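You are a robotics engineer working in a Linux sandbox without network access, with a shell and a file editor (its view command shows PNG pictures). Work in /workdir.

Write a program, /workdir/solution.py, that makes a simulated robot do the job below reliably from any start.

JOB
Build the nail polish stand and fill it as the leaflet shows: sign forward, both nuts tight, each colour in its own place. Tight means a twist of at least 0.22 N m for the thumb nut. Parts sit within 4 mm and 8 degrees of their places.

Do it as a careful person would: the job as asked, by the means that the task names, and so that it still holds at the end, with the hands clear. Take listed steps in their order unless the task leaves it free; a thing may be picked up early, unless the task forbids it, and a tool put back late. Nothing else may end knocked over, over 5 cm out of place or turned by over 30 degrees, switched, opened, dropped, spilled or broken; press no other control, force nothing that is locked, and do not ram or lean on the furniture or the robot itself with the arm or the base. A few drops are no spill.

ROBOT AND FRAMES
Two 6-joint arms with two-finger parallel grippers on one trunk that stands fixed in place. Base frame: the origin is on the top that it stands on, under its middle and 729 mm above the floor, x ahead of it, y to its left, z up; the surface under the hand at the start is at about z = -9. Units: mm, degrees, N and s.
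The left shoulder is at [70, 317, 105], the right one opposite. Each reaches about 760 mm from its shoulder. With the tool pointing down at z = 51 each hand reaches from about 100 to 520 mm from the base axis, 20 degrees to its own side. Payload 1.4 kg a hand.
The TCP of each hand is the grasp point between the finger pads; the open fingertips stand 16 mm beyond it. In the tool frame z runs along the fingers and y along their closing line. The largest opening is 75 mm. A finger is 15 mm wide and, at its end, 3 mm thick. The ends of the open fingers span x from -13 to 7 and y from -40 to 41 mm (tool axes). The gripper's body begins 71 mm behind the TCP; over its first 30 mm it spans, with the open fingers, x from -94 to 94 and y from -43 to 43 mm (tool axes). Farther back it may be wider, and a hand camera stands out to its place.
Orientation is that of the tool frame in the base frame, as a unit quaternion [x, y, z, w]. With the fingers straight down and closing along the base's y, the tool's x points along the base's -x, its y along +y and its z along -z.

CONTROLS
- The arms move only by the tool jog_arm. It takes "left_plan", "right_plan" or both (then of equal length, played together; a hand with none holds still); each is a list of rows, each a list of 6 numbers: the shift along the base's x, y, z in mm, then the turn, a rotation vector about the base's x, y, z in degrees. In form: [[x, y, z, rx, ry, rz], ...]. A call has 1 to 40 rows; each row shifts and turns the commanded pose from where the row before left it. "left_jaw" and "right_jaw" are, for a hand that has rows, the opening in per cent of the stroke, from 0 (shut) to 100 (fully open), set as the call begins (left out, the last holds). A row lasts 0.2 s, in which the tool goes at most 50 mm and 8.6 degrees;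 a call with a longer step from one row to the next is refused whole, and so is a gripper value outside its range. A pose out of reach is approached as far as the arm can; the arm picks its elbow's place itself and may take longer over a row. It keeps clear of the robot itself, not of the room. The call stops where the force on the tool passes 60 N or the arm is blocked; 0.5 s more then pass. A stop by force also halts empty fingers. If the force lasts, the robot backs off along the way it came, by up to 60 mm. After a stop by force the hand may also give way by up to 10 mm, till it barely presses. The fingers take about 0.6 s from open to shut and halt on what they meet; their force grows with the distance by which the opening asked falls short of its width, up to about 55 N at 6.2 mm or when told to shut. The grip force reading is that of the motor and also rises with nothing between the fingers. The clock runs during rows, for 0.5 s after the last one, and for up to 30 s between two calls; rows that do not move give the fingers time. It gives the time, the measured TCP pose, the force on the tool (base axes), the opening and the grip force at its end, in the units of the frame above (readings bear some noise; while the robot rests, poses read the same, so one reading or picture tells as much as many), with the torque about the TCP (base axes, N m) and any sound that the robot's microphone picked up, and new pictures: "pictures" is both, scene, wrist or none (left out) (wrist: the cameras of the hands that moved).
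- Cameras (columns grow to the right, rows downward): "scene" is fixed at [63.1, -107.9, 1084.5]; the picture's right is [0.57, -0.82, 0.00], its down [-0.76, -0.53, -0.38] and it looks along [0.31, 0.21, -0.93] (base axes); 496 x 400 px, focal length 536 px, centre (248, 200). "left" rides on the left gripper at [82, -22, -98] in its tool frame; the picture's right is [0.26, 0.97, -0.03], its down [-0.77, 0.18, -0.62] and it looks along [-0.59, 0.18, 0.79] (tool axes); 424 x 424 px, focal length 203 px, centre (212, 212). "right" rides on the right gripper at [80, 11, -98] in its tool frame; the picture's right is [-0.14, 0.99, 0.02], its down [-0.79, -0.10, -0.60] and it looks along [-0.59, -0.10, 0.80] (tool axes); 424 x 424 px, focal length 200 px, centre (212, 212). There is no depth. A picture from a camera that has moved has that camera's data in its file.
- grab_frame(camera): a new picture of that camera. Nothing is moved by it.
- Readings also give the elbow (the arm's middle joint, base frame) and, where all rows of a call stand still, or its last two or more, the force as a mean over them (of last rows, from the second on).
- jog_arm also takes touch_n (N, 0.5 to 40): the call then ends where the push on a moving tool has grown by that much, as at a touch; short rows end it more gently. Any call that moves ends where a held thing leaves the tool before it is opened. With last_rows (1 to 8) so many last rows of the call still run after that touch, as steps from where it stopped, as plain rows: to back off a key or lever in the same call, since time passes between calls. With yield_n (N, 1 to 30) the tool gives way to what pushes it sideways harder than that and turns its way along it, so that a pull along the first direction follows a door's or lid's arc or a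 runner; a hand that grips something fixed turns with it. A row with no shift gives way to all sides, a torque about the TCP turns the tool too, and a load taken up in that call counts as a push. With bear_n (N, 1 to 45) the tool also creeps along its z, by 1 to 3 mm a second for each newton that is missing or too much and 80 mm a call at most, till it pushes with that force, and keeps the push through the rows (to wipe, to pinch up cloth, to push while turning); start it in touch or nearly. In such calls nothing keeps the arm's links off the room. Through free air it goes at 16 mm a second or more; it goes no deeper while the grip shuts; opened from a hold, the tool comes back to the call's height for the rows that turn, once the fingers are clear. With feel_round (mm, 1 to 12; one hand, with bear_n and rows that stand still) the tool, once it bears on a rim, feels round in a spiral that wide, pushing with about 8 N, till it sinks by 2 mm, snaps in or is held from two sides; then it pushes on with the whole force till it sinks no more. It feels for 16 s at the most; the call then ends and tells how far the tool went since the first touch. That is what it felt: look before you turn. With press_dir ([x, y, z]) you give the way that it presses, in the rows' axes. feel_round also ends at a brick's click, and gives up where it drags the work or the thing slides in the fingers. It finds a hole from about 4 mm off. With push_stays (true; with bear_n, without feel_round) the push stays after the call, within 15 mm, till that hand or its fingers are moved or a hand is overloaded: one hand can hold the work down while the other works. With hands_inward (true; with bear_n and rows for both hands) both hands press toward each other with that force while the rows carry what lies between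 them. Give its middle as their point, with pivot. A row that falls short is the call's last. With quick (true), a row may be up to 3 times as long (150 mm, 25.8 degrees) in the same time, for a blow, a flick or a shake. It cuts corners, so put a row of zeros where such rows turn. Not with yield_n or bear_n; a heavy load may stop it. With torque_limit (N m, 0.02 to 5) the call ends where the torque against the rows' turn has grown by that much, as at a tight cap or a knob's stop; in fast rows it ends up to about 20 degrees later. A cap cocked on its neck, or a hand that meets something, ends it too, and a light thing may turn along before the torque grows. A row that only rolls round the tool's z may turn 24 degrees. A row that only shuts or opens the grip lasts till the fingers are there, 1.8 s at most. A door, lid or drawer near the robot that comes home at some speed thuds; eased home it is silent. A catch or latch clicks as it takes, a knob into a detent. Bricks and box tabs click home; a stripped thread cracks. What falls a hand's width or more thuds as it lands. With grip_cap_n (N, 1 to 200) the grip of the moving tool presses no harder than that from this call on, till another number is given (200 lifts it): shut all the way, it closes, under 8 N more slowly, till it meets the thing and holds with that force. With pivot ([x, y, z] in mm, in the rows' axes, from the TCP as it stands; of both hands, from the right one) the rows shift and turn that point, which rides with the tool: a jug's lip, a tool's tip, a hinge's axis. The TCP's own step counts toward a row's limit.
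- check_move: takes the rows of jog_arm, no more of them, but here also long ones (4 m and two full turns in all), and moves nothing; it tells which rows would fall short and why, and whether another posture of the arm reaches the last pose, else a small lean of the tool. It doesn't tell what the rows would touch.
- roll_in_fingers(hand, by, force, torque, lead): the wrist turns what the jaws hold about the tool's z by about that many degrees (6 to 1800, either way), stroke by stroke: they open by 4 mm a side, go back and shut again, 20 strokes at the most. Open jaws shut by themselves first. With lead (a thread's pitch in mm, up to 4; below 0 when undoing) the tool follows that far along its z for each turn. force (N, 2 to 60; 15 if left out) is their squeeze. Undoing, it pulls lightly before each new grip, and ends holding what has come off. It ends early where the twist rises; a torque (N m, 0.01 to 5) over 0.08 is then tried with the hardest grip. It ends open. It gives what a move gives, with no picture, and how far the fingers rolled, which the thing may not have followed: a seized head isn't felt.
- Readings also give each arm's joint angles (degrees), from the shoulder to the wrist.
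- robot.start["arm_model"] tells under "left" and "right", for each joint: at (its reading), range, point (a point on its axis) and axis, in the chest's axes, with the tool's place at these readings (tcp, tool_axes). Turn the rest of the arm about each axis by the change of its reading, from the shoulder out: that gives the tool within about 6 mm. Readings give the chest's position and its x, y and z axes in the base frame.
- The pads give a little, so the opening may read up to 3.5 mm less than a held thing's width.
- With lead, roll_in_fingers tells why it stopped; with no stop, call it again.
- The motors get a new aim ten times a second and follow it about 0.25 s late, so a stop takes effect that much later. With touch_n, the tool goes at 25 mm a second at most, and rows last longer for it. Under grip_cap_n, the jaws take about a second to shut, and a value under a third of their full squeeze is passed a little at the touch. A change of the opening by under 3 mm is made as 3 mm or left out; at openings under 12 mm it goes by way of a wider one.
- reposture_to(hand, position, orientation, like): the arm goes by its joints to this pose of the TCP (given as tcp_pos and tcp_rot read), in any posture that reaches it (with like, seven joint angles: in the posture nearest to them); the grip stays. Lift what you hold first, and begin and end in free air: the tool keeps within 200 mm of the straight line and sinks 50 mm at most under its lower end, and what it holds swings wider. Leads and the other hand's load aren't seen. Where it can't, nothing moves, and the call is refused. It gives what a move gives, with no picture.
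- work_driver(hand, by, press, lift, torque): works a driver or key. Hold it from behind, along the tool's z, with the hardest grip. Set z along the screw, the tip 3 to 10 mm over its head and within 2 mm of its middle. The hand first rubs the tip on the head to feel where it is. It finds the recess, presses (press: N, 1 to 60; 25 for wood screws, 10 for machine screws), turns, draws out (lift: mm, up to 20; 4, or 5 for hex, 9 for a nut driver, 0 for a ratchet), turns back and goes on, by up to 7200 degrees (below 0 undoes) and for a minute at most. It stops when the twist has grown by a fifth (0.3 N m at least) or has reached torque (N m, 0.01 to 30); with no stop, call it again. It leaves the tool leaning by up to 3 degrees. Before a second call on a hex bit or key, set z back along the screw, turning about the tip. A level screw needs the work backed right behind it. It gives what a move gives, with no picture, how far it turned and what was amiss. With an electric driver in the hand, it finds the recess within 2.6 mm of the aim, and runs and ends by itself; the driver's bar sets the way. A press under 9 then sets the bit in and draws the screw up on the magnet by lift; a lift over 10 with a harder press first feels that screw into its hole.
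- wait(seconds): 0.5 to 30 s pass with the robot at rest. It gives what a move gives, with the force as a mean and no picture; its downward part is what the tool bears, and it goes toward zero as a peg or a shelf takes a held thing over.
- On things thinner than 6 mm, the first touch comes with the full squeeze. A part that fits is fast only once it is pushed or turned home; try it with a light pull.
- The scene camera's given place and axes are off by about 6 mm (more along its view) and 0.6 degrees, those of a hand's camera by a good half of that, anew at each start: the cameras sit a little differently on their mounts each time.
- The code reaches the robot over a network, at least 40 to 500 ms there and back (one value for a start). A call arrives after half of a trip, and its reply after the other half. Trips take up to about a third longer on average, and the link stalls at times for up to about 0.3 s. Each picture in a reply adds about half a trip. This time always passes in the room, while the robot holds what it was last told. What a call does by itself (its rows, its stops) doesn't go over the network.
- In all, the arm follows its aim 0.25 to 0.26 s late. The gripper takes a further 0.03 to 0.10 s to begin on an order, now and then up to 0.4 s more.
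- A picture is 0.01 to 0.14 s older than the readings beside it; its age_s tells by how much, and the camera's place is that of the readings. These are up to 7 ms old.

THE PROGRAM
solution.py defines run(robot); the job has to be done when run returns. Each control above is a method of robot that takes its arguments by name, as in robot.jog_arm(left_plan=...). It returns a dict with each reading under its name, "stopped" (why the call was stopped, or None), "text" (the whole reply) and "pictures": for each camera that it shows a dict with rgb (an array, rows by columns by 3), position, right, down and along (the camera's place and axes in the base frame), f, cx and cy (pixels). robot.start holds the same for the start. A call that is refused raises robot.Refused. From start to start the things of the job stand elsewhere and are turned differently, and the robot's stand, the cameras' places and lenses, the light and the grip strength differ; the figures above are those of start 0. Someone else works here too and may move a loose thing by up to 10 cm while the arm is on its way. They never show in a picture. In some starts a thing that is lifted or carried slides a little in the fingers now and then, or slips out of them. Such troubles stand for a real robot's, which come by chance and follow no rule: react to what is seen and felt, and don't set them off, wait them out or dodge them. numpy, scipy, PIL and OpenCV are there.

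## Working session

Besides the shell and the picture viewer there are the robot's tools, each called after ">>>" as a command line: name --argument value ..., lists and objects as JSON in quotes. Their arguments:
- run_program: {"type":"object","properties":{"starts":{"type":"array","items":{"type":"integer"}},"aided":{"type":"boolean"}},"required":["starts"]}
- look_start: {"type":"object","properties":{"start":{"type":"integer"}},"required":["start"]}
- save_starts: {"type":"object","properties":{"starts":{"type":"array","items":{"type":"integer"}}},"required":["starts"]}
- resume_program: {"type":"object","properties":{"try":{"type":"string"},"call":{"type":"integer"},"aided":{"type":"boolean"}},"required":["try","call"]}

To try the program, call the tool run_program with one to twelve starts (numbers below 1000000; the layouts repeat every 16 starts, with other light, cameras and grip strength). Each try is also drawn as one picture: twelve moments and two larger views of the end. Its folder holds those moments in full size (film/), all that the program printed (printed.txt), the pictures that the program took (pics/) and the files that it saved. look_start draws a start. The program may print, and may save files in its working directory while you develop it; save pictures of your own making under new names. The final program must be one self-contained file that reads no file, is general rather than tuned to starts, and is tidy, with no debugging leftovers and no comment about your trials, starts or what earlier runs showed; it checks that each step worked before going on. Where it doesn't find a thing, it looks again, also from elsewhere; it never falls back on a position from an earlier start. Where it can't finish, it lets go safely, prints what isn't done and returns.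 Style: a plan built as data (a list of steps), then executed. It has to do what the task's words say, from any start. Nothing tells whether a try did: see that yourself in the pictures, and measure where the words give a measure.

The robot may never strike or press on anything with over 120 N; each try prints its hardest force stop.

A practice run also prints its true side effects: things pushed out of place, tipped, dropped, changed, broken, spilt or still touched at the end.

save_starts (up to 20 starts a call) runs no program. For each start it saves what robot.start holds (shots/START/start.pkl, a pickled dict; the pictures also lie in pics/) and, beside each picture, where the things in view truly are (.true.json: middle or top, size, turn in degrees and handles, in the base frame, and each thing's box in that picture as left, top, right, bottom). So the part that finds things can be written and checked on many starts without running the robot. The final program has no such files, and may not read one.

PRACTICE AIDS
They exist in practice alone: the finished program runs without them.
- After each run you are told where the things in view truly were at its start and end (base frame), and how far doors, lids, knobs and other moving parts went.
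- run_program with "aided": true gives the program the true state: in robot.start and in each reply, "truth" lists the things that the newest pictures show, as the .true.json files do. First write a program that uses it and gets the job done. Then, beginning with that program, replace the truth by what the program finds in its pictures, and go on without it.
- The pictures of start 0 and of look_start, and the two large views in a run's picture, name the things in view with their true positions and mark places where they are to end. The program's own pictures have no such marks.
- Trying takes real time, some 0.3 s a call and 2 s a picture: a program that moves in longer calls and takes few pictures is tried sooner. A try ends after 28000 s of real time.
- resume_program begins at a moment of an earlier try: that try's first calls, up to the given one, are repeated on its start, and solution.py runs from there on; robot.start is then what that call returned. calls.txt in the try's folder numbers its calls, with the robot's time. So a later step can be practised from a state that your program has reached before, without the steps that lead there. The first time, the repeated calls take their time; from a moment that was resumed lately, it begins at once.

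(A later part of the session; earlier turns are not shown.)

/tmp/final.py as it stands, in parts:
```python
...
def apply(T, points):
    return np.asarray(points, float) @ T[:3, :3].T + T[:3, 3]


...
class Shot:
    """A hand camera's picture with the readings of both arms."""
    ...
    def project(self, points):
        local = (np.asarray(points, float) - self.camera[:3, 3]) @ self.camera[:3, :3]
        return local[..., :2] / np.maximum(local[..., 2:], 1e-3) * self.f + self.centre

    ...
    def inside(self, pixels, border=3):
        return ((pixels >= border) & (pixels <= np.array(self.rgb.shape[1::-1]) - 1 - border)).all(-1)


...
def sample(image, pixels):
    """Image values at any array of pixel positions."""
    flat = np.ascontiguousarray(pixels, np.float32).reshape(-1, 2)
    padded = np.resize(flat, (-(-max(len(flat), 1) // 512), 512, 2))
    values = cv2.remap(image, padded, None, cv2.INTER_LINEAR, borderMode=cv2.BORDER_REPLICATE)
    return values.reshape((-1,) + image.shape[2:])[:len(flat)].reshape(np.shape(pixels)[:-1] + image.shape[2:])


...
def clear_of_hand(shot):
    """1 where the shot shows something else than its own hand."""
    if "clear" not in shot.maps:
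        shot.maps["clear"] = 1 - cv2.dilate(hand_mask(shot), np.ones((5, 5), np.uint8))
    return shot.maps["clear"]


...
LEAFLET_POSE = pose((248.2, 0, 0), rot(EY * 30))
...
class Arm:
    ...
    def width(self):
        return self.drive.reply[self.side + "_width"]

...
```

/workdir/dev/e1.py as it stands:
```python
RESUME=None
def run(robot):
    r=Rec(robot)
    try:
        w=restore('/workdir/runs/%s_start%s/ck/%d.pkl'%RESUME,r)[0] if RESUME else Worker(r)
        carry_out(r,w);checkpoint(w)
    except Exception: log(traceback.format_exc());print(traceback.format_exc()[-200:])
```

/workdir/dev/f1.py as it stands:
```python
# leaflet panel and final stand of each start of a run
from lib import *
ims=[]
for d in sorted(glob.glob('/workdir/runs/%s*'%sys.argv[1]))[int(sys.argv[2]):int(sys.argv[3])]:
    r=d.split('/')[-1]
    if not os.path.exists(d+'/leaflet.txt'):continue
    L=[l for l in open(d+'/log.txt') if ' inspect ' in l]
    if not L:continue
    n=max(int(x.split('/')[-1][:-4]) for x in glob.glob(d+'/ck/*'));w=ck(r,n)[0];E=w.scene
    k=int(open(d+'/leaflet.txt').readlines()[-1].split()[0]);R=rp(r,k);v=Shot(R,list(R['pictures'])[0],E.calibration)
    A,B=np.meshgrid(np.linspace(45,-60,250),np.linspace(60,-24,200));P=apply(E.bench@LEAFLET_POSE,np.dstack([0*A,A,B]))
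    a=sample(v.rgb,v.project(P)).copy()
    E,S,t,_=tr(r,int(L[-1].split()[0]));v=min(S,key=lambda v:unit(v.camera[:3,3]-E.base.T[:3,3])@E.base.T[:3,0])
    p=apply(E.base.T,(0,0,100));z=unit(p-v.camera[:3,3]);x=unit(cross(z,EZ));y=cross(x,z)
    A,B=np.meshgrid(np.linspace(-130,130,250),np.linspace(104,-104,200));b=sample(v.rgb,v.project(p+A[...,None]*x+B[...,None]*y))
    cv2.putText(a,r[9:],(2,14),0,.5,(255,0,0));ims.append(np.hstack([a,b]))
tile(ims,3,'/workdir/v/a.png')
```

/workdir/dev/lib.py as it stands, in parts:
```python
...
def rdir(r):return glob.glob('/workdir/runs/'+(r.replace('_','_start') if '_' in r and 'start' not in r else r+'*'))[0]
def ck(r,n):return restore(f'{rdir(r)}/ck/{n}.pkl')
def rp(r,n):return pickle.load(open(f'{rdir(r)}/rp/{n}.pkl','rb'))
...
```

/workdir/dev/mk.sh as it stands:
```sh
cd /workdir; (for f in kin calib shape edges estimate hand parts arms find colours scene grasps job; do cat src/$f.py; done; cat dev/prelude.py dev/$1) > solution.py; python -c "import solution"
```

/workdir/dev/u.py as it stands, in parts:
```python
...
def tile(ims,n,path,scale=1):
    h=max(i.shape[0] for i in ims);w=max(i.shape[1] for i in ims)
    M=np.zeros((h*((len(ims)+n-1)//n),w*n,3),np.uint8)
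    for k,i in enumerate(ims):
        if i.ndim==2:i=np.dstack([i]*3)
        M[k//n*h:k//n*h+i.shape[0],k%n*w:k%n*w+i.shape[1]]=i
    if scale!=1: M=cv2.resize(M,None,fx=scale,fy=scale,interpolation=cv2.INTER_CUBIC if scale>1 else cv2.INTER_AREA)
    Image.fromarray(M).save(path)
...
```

```bash
cd /workdir; sed -n 2420,2720p /tmp/final.py
```

```text
        above = arm.carrying(nudged(hop.goal @ hop.leave.turn, aim), LIFT)
        arm.travel(arm.calibration.readings_for(above) + SHOULDER_RAISED * (fit.depth > 10))
        self.watch(arm, points, [arm.carrying(hop.goal @ hop.leave.turn)])
        arm.return_to(above)
        self.measure_held(arm, self.drive.play({}, look=SIDES), 7)
        arm.way_out = hop.leave.away
        if aim.any():
            dip(9, 4)
        aim[:] = 0
        self.measure_held(arm, dip(6, 2.5, look=SIDES), 7)
        for attempt in range(10):
            scene.shaken()
            self.measure_held(arm, dip(4.5, -press, touching=True, look=SIDES), 9)
            miss = apply(arm.tool @ thing.T, fit.feet) - apply(entering(), fit.feet)
            if miss[:, 2].max() < -2 and np.abs(miss[:, :2]).max() < 3.5:
                return aim + stray, fit.depth - press
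            if miss[:, 2].min() > 8 or miss[:, 2].min() < -2 and np.abs(miss[:, :2]).max() > 6:
                raise Failed("the %s is caught on the way to its seat" % thing.name)
            turned = difference(arm.tool @ thing.T, entering())[3:] * (0.3, 0.3, thing.name in ("side", "shelf", "sign"))
            aim -= max(0.3, 1 / (attempt + 1.6)) * (np.r_[miss.mean(0)[:2], 0, turned] - stray)
            stray[:2] = self.random.normal(0, 0.6 * (attempt > 2), 2)
            if miss[:, 2].min() > 0.6 and press < 7 or miss[:, 2].mean() < -1.2 and press < 8:
                press += 1.5
        raise Failed("the %s does not go in" % thing.name)

    def fit(self, thing, hop):
        """Set the held part into its seat."""
        arm, fit = hop.arm, FITS[thing.name]
        aim, height = self.enter(thing, hop)
        seat = nudged(self.scene.true_seat(thing.name, hop.goal, fit), aim)
        level = pose(-fit.entering[0, 3] * EX)
        ways = [(fit.entering, height), (level @ pose((0, 0, fit.entering[2, 3]), fit.entering[:3, :3]), height),
                (level, max(height - 3, -2.5)), (pose(), -2.5)]
        for press, within in ((4, 2.2), (6, 2.5), (8, 3), (0, 0.4 * fit.depth)):
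            ways = [arm.carrying(seat @ T @ hop.leave.turn, z) for T, z in ways]
            self.scene.shaken()
            path = [q for a, b in zip(ways, ways[1:]) for q in arm.line(a, b, 2)]
            self.measure_held(arm, arm.follow(path, touching=True, look=SIDES))
            left = apply(inv(seat) @ arm.tool @ thing.T, [*fit.feet, -np.array(fit.feet[0])])[:, 2]
            if left.max() < within:
                self.scene.shaken()
                return self.release(arm, self.scene.true_seat(thing.name, hop.goal, fit), SIDES)
            ways = [(pose((x, y, 0)), -press) for x, y in ((0, 0), (4, 0), (0, 4), (-4, 0), (0, -4), (0, 0))]
        raise Failed("the %s does not go home" % thing.name)

    def sits_in(self, thing, seat):
        off = inv(self.scene.on_stand(*seat)) @ thing.T
        straight = min(off[2, 2], off[0, 0] if thing.name in ("side", "sign") else 1)
        return np.linalg.norm(apply(off, thing.shape.centre) - thing.shape.centre) < 3.6 and straight > math.cos(math.radians(5))

    def seen_in(self, thing, seat):
        """Whether a thing sits in a seat; in doubt it is looked at once more."""
        if not self.sits_in(thing, seat):
            self.measure(thing, self.look_at([thing.middle], reach=(2 * thing.shape.radius + 80, 420)))
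        return self.sits_in(thing, seat)

    def place(self, name, seat):
        """Bring a part to its seat; a bottle has to be of the colour that the leaflet shows there."""
        self.find_missing()
        goal = self.scene.on_stand(*seat)
        things = [self.scene.bottles_by_colour()[self.colours[seat]]] if name == "bottle" else self.scene.all(name, loose=True)
        begun = [thing for thing in things if thing.holder or np.linalg.norm((thing.T - goal)[:3, 3]) < 40]
        for arm in self.arms:
            if arm.held and arm.held not in things:
                self.put_away(arm)
        thing = next((thing for thing in begun if not thing.holder and self.seen_in(thing, seat)), None)
        if thing is None:
            thing, hops = self.plan_hops(begun or things, seat)
            thing.seat = None
            for hop in hops:
                if thing.holder:
                    hop.arm.grasp = hop.grip
                else:
                    self.take(thing, hop)
                with hop.arm.trying(hop.goal @ hop.leave.turn @ hop.grip.T):
                    (self.fit if hop is hops[-1] or name == "side" else self.set_down)(thing, hop)
            if not self.seen_in(thing, seat):
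                raise Failed("the %s does not sit right" % name)
        thing.seat = seat

    def check_sign(self):
        """See that the lettering faces the front."""
        sign, = self.scene.all("sign")
        points = apply(sign.T, [(-4, y, z) for y in (-50, 50) for z in (10, 38)])
        if not self.scene.face_sign(self.look_at(points, 1, elevation=25, facing=-sign.T[:3, 0]), sign):
            sign.seat = None
            raise Failed("the sign faces the back")

    def tighten(self, seat):
        """Run a nut down its stud in a grip that slips once it seats, then draw it up in a firm one."""
        scene, nut = self.scene, next(nut for nut in self.scene.all("nut") if nut.seat == seat)
        low = pose(apply(scene.base.T, (*seat[:2], POST_TOP + SIGN_BAR)))
        ease, arm, grip, first = best_stroke(self.arms, shifted(low, 1.5 * EZ), self.arms[0].room([nut]))
        if ease < 0:
            raise Failed("no hand can turn the nut")

        def at(angle, height=1.5):
            return pose(nut.T[:3, 3] + EZ * height, rot(EZ * (first - angle))) @ grip.T

        def angle_now():
            return wrap(first - yaw_of(arm.tool @ inv(grip.T)))

        def swing(start, end, step, height=1.5, pause=0, **options):
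            angles = [start] * pause + list(np.linspace(start, end, math.ceil(abs(end - start) / step) + 1))
            return arm.follow([arm.calibration.readings_for(at(angle, height)) for angle in angles], **options)

        def let_go(end, look):
            shots = swing(angle_now(), end, 8, pause=3, opening=grip.opening, look=look)
            if shots:
                scene.shaken(0.6)
                self.measure(nut, shots)

        def twist_now():
            return self.drive.reply[arm.side + "_torque"][2] - np.median(idles)

        def draw_up(press):
            """Turn on while the nut resists; gives the twist that it has taken, and whether the stand turned along."""
            yaw, twists, widths, slid = yaw_of(scene.base.T), [0], [], False
            for angle in np.arange(0, STROKE - 4, 4):
                swing(angle, angle + 4, 2, 1.5 - press, touching=True)
                twists.append(twist_now())
                widths.append(arm.width)
                if twists[-1] > 2 * SEATING_TWIST:
                    scene.shaken(3)
                    scene.track(self.drive.play({}, look=SIDES), nut, AT_REST)
                    slid = abs(yaw_of(scene.base.T) - yaw) > 1.2
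                runs_free = angle > 6 and max(twists[-2:]) < SEATING_TWIST and np.ptp(widths[-3:]) < 0.3
                if slid or runs_free or np.mean(twists[-2:]) > TIGHT_TWIST:
                    break
            return np.convolve(twists, (0.5, 0.5)).max(), slid

        arm.travel(at(STROKE / 2, 20), grip.opening)
        self.watch(arm, apply(nut.T, [(x, y, 8) for x in (-14, 14) for y in (-14, 14)]), [at(a) for a in (0, STROKE / 2, STROKE)])
        self.measure(nut, arm.travel(at(STROKE / 2, 18), look=SIDES))
        arm.settle(at(STROKE / 2, 16), EZ, 2)
        arm.grasp, arm.way_out = grip, EZ * 20
        arm.move(at(STROKE / 2, 2.5), 5)
        idles, press = [0.07] * 3, 0
        for stroke in range(45):
            let_go(0, SIDES * (stroke % 4 == 0))
            nearly_down = nut.T[2, 3] - low[2, 3] < 1 or stroke > 22 or idles[-1] - np.median(idles) > SEATING_TWIST
            arm.grip(0, grip_cap_n=FULL_GRIP if nearly_down else RUNNING_GRIP)
            if abs(arm.width - grip.width) > 3.5:
                raise Failed("the fingers missed the nut")
            twist, slid = draw_up(press) if nearly_down else (0, False)
            if twist > (LEAST_TWIST if slid else TIGHT_TWIST):
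                break
            press = min(press + 7 * slid, 21)
            if twist < 2 * SEATING_TWIST:
                with contextlib.suppress(Stopped):
                    swing(angle_now() + 2, STROKE, 7.5, 0 if stroke < 3 else 1, touching=True, grip_cap_n=RUNNING_GRIP)
                idles.append(self.drive.reply[arm.side + "_torque"][2])
                nut.T = shifted(nut.T, -EZ * PITCH * STROKE / 360)
        else:
            raise Failed("the nut does not come tight")
        let_go(STROKE / 2, SIDES)
        self.measure(nut, self.draw_back(arm, SIDES))
        if nut.T[2, 3] - low[2, 3] > 3:
            raise Failed("the nut is tight before it is down")
        print("A nut is tight at %.2f N m." % twist)

    def inspect(self):
        """See that every part sits in its seat and every bottle has its pocket's colour."""
        scene = self.scene
        scene.shaken(1)
        shots = self.look_at(apply(scene.base.T, np.add(POCKETS, (-15, 0, 25))), reach=(220, 420), facing=-scene.base.T[:3, 0])
        scene.note_looks(shots, scene.all("bottle"))
        colours = {bottle: colour for colour, bottle in scene.bottles_by_colour().items()}
        for bottle, colour in colours.items():
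            self.measure(bottle, shots)
            if colour != self.colours[bottle.seat] or not self.sits_in(bottle, bottle.seat):
                bottle.seat = None
        amiss = [thing.name for thing in scene.things if not (thing.seat and (thing.name == "nut" or self.sits_in(thing, thing.seat)))]
        if amiss:
            raise Failed("a %s is not in its place" % amiss[0])

    # ---- getting out of trouble

    def recover(self):
        """Bring both hands back into free air and note what they have lost; after repeated failures, begin afresh."""
        for arm in self.arms:
            if arm.held and arm.width < 2:
                self.lose(arm.held, apply(arm.tool, arm.held.middle))
                arm.held = None
            if arm.way_out is not None and arm.held:
                arm.way_out = None
                arm.lift(LIFT - 4, 4)
            elif arm.way_out is not None:
                with contextlib.suppress(NoWay):
                    self.draw_back(arm)
            if arm.held and self.failures in (4, 8):
                self.set_back(arm)
        if self.scene.base and (self.failures in (2, 5) or not self.scene.stand_seen()):
            corners = apply(self.scene.base.T, list(itertools.product((-90, 90), (-120, 120), (10,))))
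            self.scene.find_stand(self.look_at(corners, 4, elevation=55, reach=(340, 460)))
        for arm in self.arms:
            if self.scene.base and not arm.held:
                with contextlib.suppress(NoWay):
                    arm.go_home()

    def hop_aside(self, thing, start, shunned):
        """The best hop that brings a thing to a free place well away from a point, or None."""
        room = self.arms[0].room([thing])
        places = [T for T in self.scene.free_places(thing, self.random, 60) if np.linalg.norm(T[:3, 3] - shunned) > 170]
        hops = filter(None, (best_hop(self.arms, start, Station(thing, T, room)) for T in places))
        return min(hops, key=lambda hop: hop.cost - 5 * hop.goal[2, 2], default=None)

    def put_away(self, arm):
        """Set the held thing down in a free place."""
        thing, hop = arm.held, self.hop_aside(arm.held, InHand(arm), ARM_FOOT[arm.side])
        if hop is None:
            raise Failed("there is no free place for the " + thing.name)
        arm.grasp = hop.grip
        (self.fit if thing.name == "side" else self.set_down)(thing, hop)

    def clear_around(self, thing):
        """Move aside a bottle that keeps the hands from a thing."""
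        def can_take(without):
            station = Station(thing, thing.T, self.arms[0].room([thing, *without]))
            return any(station.hold(arm, grip).cost < np.inf for arm in self.arms for grip in station.grips)

        near = sorted((bottle for bottle in self.scene.all("bottle") if bottle is not thing),
                      key=lambda bottle: np.linalg.norm(bottle.middle - thing.middle) + 100 * bool(bottle.seat))
        count = 0 if thing.holder else next((count for count in range(8) if can_take(near[:count])), 0)
        for bottle in near[:count][::-1]:
            if hop := self.hop_aside(bottle, Station(bottle, bottle.T, self.arms[0].room([bottle])), thing.middle):
                bottle.seat = None
                self.take(bottle, hop)
                return self.set_down(bottle, hop)

    def stand_clear(self):
        for arm in self.arms:
            if arm.held:
                self.set_back(arm)
        for arm in sorted(self.arms, key=lambda arm: -arm.tool[2, 3]):
            arm.go_home()


# ---------------------------------------------------------------- the plan

Step = collections.namedtuple("Step", "words action arguments", defaults=[()])
ROWS = ("back", "middle", "front")
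PLAN = [
    Step("find the parts", Worker.survey),
    *[Step("fit the %s side" % side, Worker.place, ("side", seat)) for side, seat in zip(SIDES, SEATS["side"])],
    Step("read the colours from the leaflet", Worker.read_leaflet),
    *[Step("fit the %s shelf" % row, Worker.place, ("shelf", seat)) for row, seat in zip(ROWS, SEATS["shelf"])][::-1],
    Step("fit the sign", Worker.place, ("sign", SEATS["sign"][0])),
    Step("check that the sign faces forward", Worker.check_sign),
    *[step for side, seat in zip(SIDES, SEATS["nut"])
      for step in (Step("put on the %s nut" % side, Worker.place, ("nut", seat)),
                   Step("tighten the %s nut" % side, Worker.tighten, (seat,)))],
    *[Step("fill pocket %d of the %s row" % (k % 4 + 1, ROWS[k // 4]), Worker.place, ("bottle", pocket))
      for k, pocket in enumerate(POCKETS)],
    Step("check the filled stand", Worker.inspect),
]
LAST_STEP = Step("take the hands clear", Worker.stand_clear)
MOST_ATTEMPTS = 12


def attempt(robot, worker, step):
    """Carry out a step; gives whether it worked."""
    try:
        if worker.failures:
            worker.recover()
        step.action(worker, *step.arguments)
    except (Failed, robot.Refused, np.linalg.LinAlgError) as trouble:
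        print("Trying to %s: %s." % (step.words, trouble))
        worker.failures += 1
        return False
    worker.failures = 0
    for arm in worker.arms:
        arm.balked.clear()
    return True


def steps_left(worker):
    filled = {(thing.name, thing.seat) for thing in worker.scene.things}
    return [step for step in PLAN if not (step.arguments in filled if step.action is Worker.place else step.words in worker.done)]


def carry_out(robot, worker):
    attempts = collections.Counter()
    while (steps := steps_left(worker)) and attempts[steps[0]] < MOST_ATTEMPTS:
        attempts[steps[0]] += 1
        if attempt(robot, worker, steps[0]):
            worker.done.add(steps[0].words)
    if not any(attempt(robot, worker, LAST_STEP) for _ in range(5)):
        steps.append(LAST_STEP)
    print("Not done: %s." % "; ".join(step.words for step in steps) if steps else "The stand is built and filled.")


def run(robot):
    carry_out(robot, Worker(robot))
```

```bash
cd /workdir/dev; python f1.py 038 0 12; ls -la /workdir/v/a.png; find /workdir -type f | wc -l; du -sh /tmp/bulk; df -h /tmp | tail -1
```

```text
-rw-r--r-- 1 agent agent 1659271 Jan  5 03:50 /workdir/v/a.png
1894
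21G	/tmp/bulk
/dev/vda        252G   25G   57G  31% /
```

View /workdir/v/a.png

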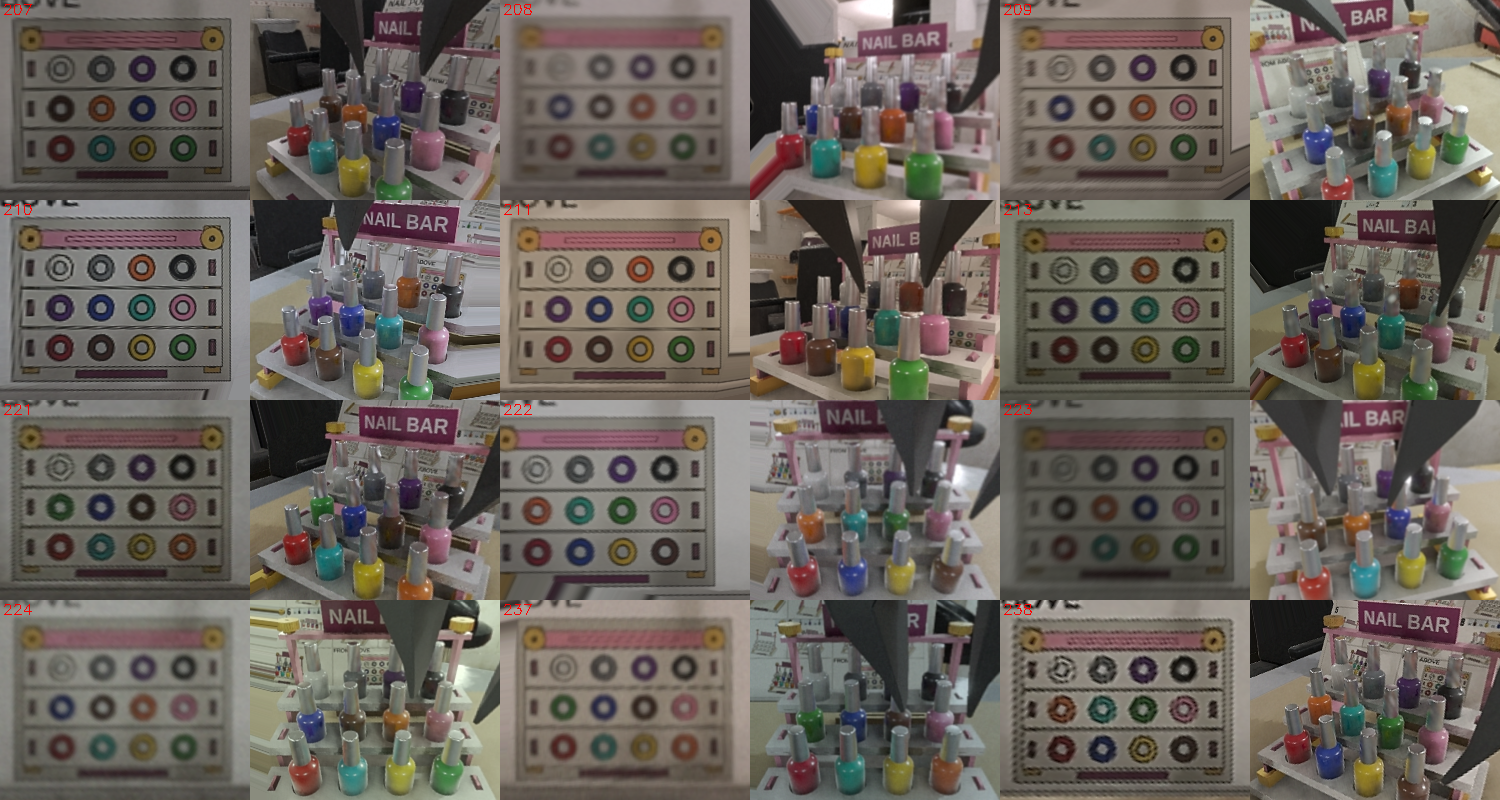

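```bash
cd /workdir; ls v | head -50; ls runs/038_start238 runs/038_start238/film; cat dev/lib.py
```

```text
a.png
b.png
m.png
runs/038_start238:
calls.txt
ck
film
film.png
friction.txt
leaflet.txt
log.txt
ov
printed.txt
replies.txt
rp
solution.py
stand.txt
tr

runs/038_start238/film:
00_0s.png
01_78s.png
02_121s.png
03_198s.png
04_318s.png
05_507s.png
06_699s.png
07_958s.png
08_1183s.png
09_1459s.png
10_1715s.png
11_2053s.png
import os;os.environ['OPENBLAS_NUM_THREADS']='1'
import sys
from u import *
for f in 'kin calib shape edges estimate hand parts arms find colours scene grasps job'.split():exec(compile(open(f'/workdir/src/{f}.py').read(),f'/workdir/src/{f}.py','exec'))
cv2.setNumThreads(1)
def draw(E,v,things=None,s=2,crop=None):
    v.refresh();im=cv2.resize(v.rgb,None,fx=s,fy=s,interpolation=cv2.INTER_CUBIC)
    for t in things or E.things:
        m=E.match(v,t,2)
        if not len(m.points):continue
        m.equations(t.pose_in(v),.6)
        for p,e in zip(m.pixels,m.miss):cv2.circle(im,tuple(np.round((p+.5)*s-.5).astype(int)),1,(0,255,0) if abs(e)<.5 else (0,80,255) if abs(e)<1 else (255,0,0),-1)
    return im[::-1,::-1]
log=lambda *a:None
show=lambda *a:None
def mkarms(E,start):
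    D=Drive(type('R',(),dict(start=start)),E);A=[Arm(s,D,E) for s in SIDES];A[0].other=A[1];A[1].other=A[0];return D,A
def views(E,S):
    for v in S:v.refresh()
    return [dict(rgb=v.rgb,f=v.f,C=inv(E.base.T)@v.camera) for v in S]
import ast
def replies(run):
    out={}
    for blk in open(glob.glob(f'/workdir/runs/{run}*/replies.txt')[0]).read()[1:].split('\n#'):
        d={}
        for l in blk.split('\n')[1:]:
            if ': ' in l:
                k,v=l.split(': ',1)
                try:d[k]=ast.literal_eval(v)
                except Exception:pass
        out[int(blk.split()[0])]=d
    return out
_s=open('/workdir/dev/prelude.py').read()
exec(_s[:_s.index('def log(')]+_s[_s.index('class _P'):])
def rdir(r):return glob.glob('/workdir/runs/'+(r.replace('_','_start') if '_' in r and 'start' not in r else r+'*'))[0]
def ck(r,n):return restore(f'{rdir(r)}/ck/{n}.pkl')
def rp(r,n):return pickle.load(open(f'{rdir(r)}/rp/{n}.pkl','rb'))
def pic(run,name):
    p=json.load(open(f'{rdir(run)}/pics/{name}.json'));p['rgb']=np.array(Image.open(f'{rdir(run)}/pics/{name}.png'))[...,:3];return p
log=lambda *a,**k:None
record=checkpoint=lambda *a:None
def tr(r,n):return restore(f"{rdir(r)}/tr/{n}.pkl")
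```

```bash
cd /workdir/dev; cat > f2.py <<'E'
from lib import *
ims=[]
for r in sys.argv[1:]:
    d=rdir(r);ns=sorted(int(x.split('/')[-1][:-4]) for x in glob.glob(d+'/ck/*'));w=ck(r,ns[3])[0];E=w.scene
    A,B=np.meshgrid(np.linspace(303,-117,740),np.linspace(277,-30,540));P=apply(E.bench@LEAFLET_POSE,np.dstack([0*A,A,B]))
    best=np.zeros(A.shape);out=np.zeros(A.shape+(3,),np.uint8);n=(E.bench@LEAFLET_POSE)[:3,0]
    for k in sorted(int(x.split('/')[-1][:-4]) for x in glob.glob(d+'/rp/*'))[:45]:
        R=rp(r,k)
        for s in R['pictures']:
            v=Shot(R,s,E.calibration);px=v.project(P);t=P-v.camera[:3,3]
            q=v.inside(px)*sample(cv2.erode(clear_of_hand(v),np.ones((9,9),np.uint8)),px)*(t@n)/(t*t).sum(2)*(v.width[s]>15)
            m=q>best*1.15;out[m]=sample(v.rgb,px)[m];best[m]=q[m]
    ims.append(np.uint8(np.clip(out*1.5,0,255)))
tile(ims,2,'/workdir/v/a.png')
E
python f2.py 038_207 038_210 038_221 038_222
```

```text
(no output)
```

View /workdir/v/a.png

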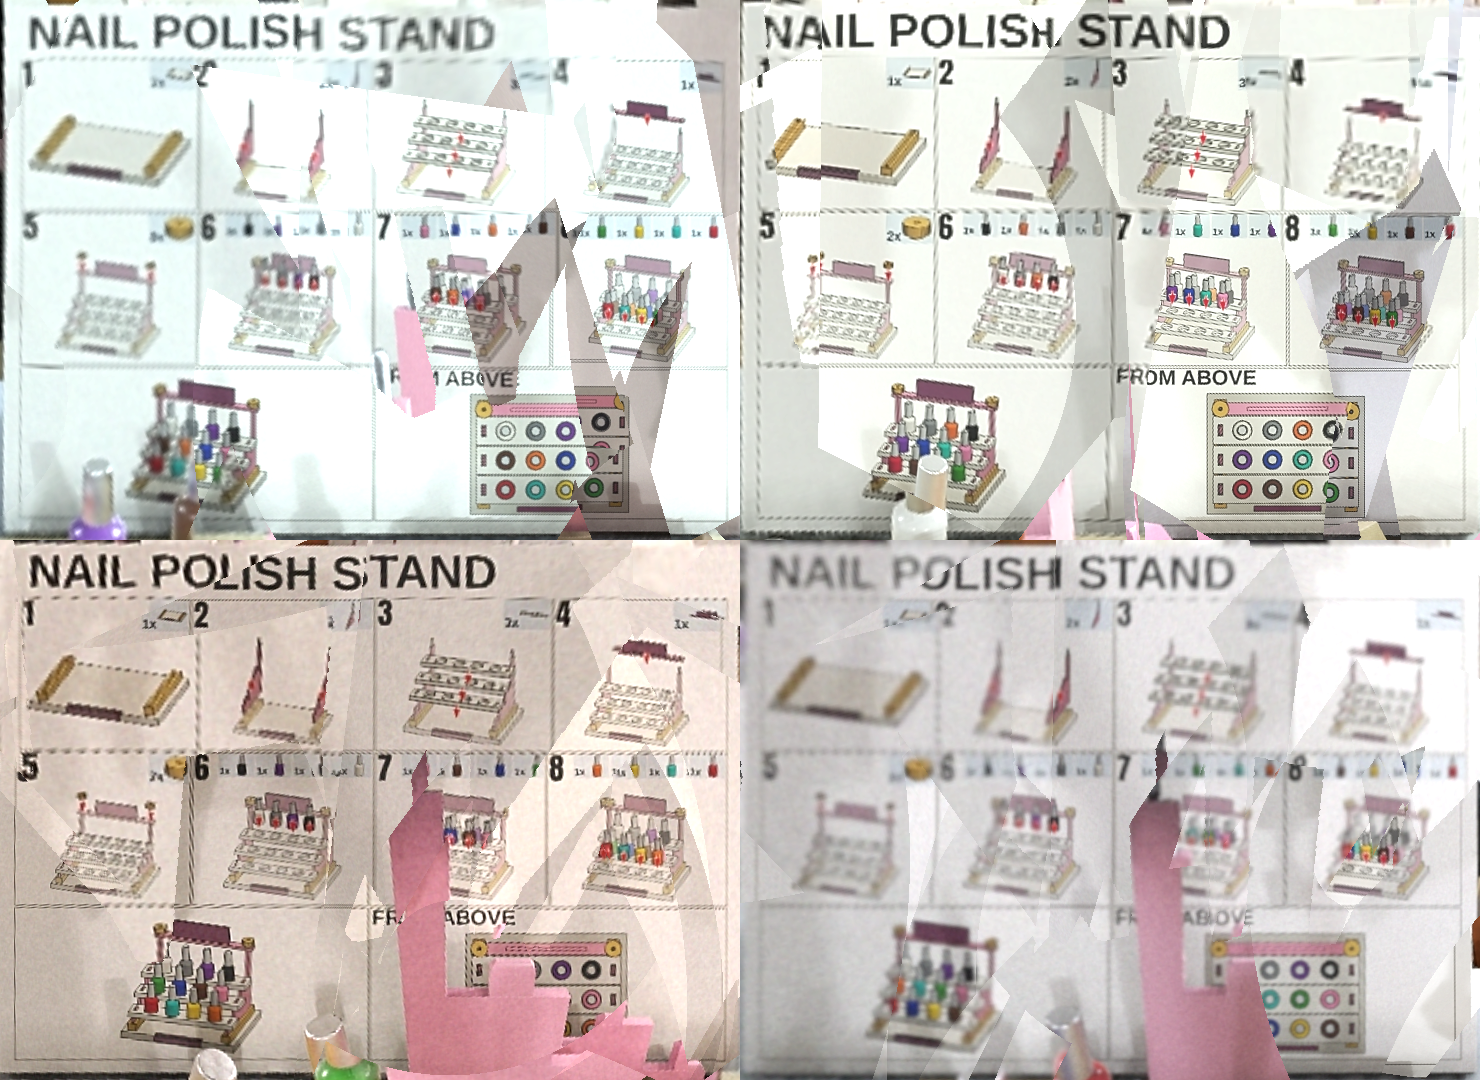

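```bash
cd /workdir; grep -n "LinAlgError" -A4 src/job.py; ls /tmp/bulk | tr '\n' ' '; ls runs/*/pics -d 2>/dev/null
```

```text
589:    except (Failed, robot.Refused, np.linalg.LinAlgError) as trouble:
590-        print("Trying to %s: %s." % (step.words, trouble))
591-        log("FAILED", trouble)  # DEV
592-        worker.failures += 1
593-        return False
032_start160 032_start173 032_start174 033_start157 033_start161 033_start163 033_start164 033_start165 033_start167 033_start168 033_start171 033_start175 033_start176 034_start177 034_start178 034_start179 034_start180 034_start181 034_start182 034_start183 034_start184 034_start185 034_start186 034_start189 034_start190 035_start187 035_start188 035_start191 035_start192 035_start193 035_start195 035_start196 035_start199 035_start200 035_start205 035_start206 036_start205 037_start179 037_start183 037_start191 037_start206 038_start207 038_start208 038_start209 038_start210 038_start211 038_start213 038_start221 038_start222 038_start223 038_start224 038_start237 038_start238 fb_037_179.pkl fb_037_183.pkl fb_037_191.pkl fb_037_206.pkl k_034_179.pkl k_034_180.pkl k_034_181.pkl k_034_183.pkl k_034_184.pkl k_034_185.pkl k_034_186.pkl k_034_190.pkl 
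```

```bash
cd /workdir; sed -i 's/except (Failed, robot.Refused, np.linalg.LinAlgError) as trouble:/except (Failed, robot.Refused, *FAILED_FITS) as trouble:/' src/job.py
grep -q "^FAILED_FITS" src/job.py || sed -i 's/^MOST_ATTEMPTS = 12$/MOST_ATTEMPTS = 12\nFAILED_FITS = (np.linalg.LinAlgError, cv2.error, ValueError, LookupError)  # a fit that has too little to go on/' src/job.py
grep -n "FAILED_FITS" src/job.py; sed -i 's/log("FAILED", trouble)  # DEV/log("FAILED", trouble, "" if isinstance(trouble, (Failed, robot.Refused)) else traceback.format_exc())  # DEV/' src/job.py; sed -n 580,600p src/job.py
rm -rf /tmp/bulk/032_* /tmp/bulk/033_* /tmp/bulk/034_* /tmp/bulk/036_*; sh dev/mk.sh e1.py; tar czf src_039.tgz src; ls runs | tail -2
```

```text
579:FAILED_FITS = (np.linalg.LinAlgError, cv2.error, ValueError, LookupError)  # a fit that has too little to go on
590:    except (Failed, robot.Refused, *FAILED_FITS) as trouble:


def attempt(robot, worker, step):
    """Carry out a step; gives whether it worked."""
    checkpoint(worker)  # DEV
    log("STEP", step.words)  # DEV
    try:
        if worker.failures:
            worker.recover()
        step.action(worker, *step.arguments)
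    except (Failed, robot.Refused, *FAILED_FITS) as trouble:
        print("Trying to %s: %s." % (step.words, trouble))
        log("FAILED", trouble, "" if isinstance(trouble, (Failed, robot.Refused)) else traceback.format_exc())  # DEV
        worker.failures += 1
        return False
    worker.failures = 0
    for arm in worker.arms:
        arm.balked.clear()
    return True


038_start237
038_start238
```

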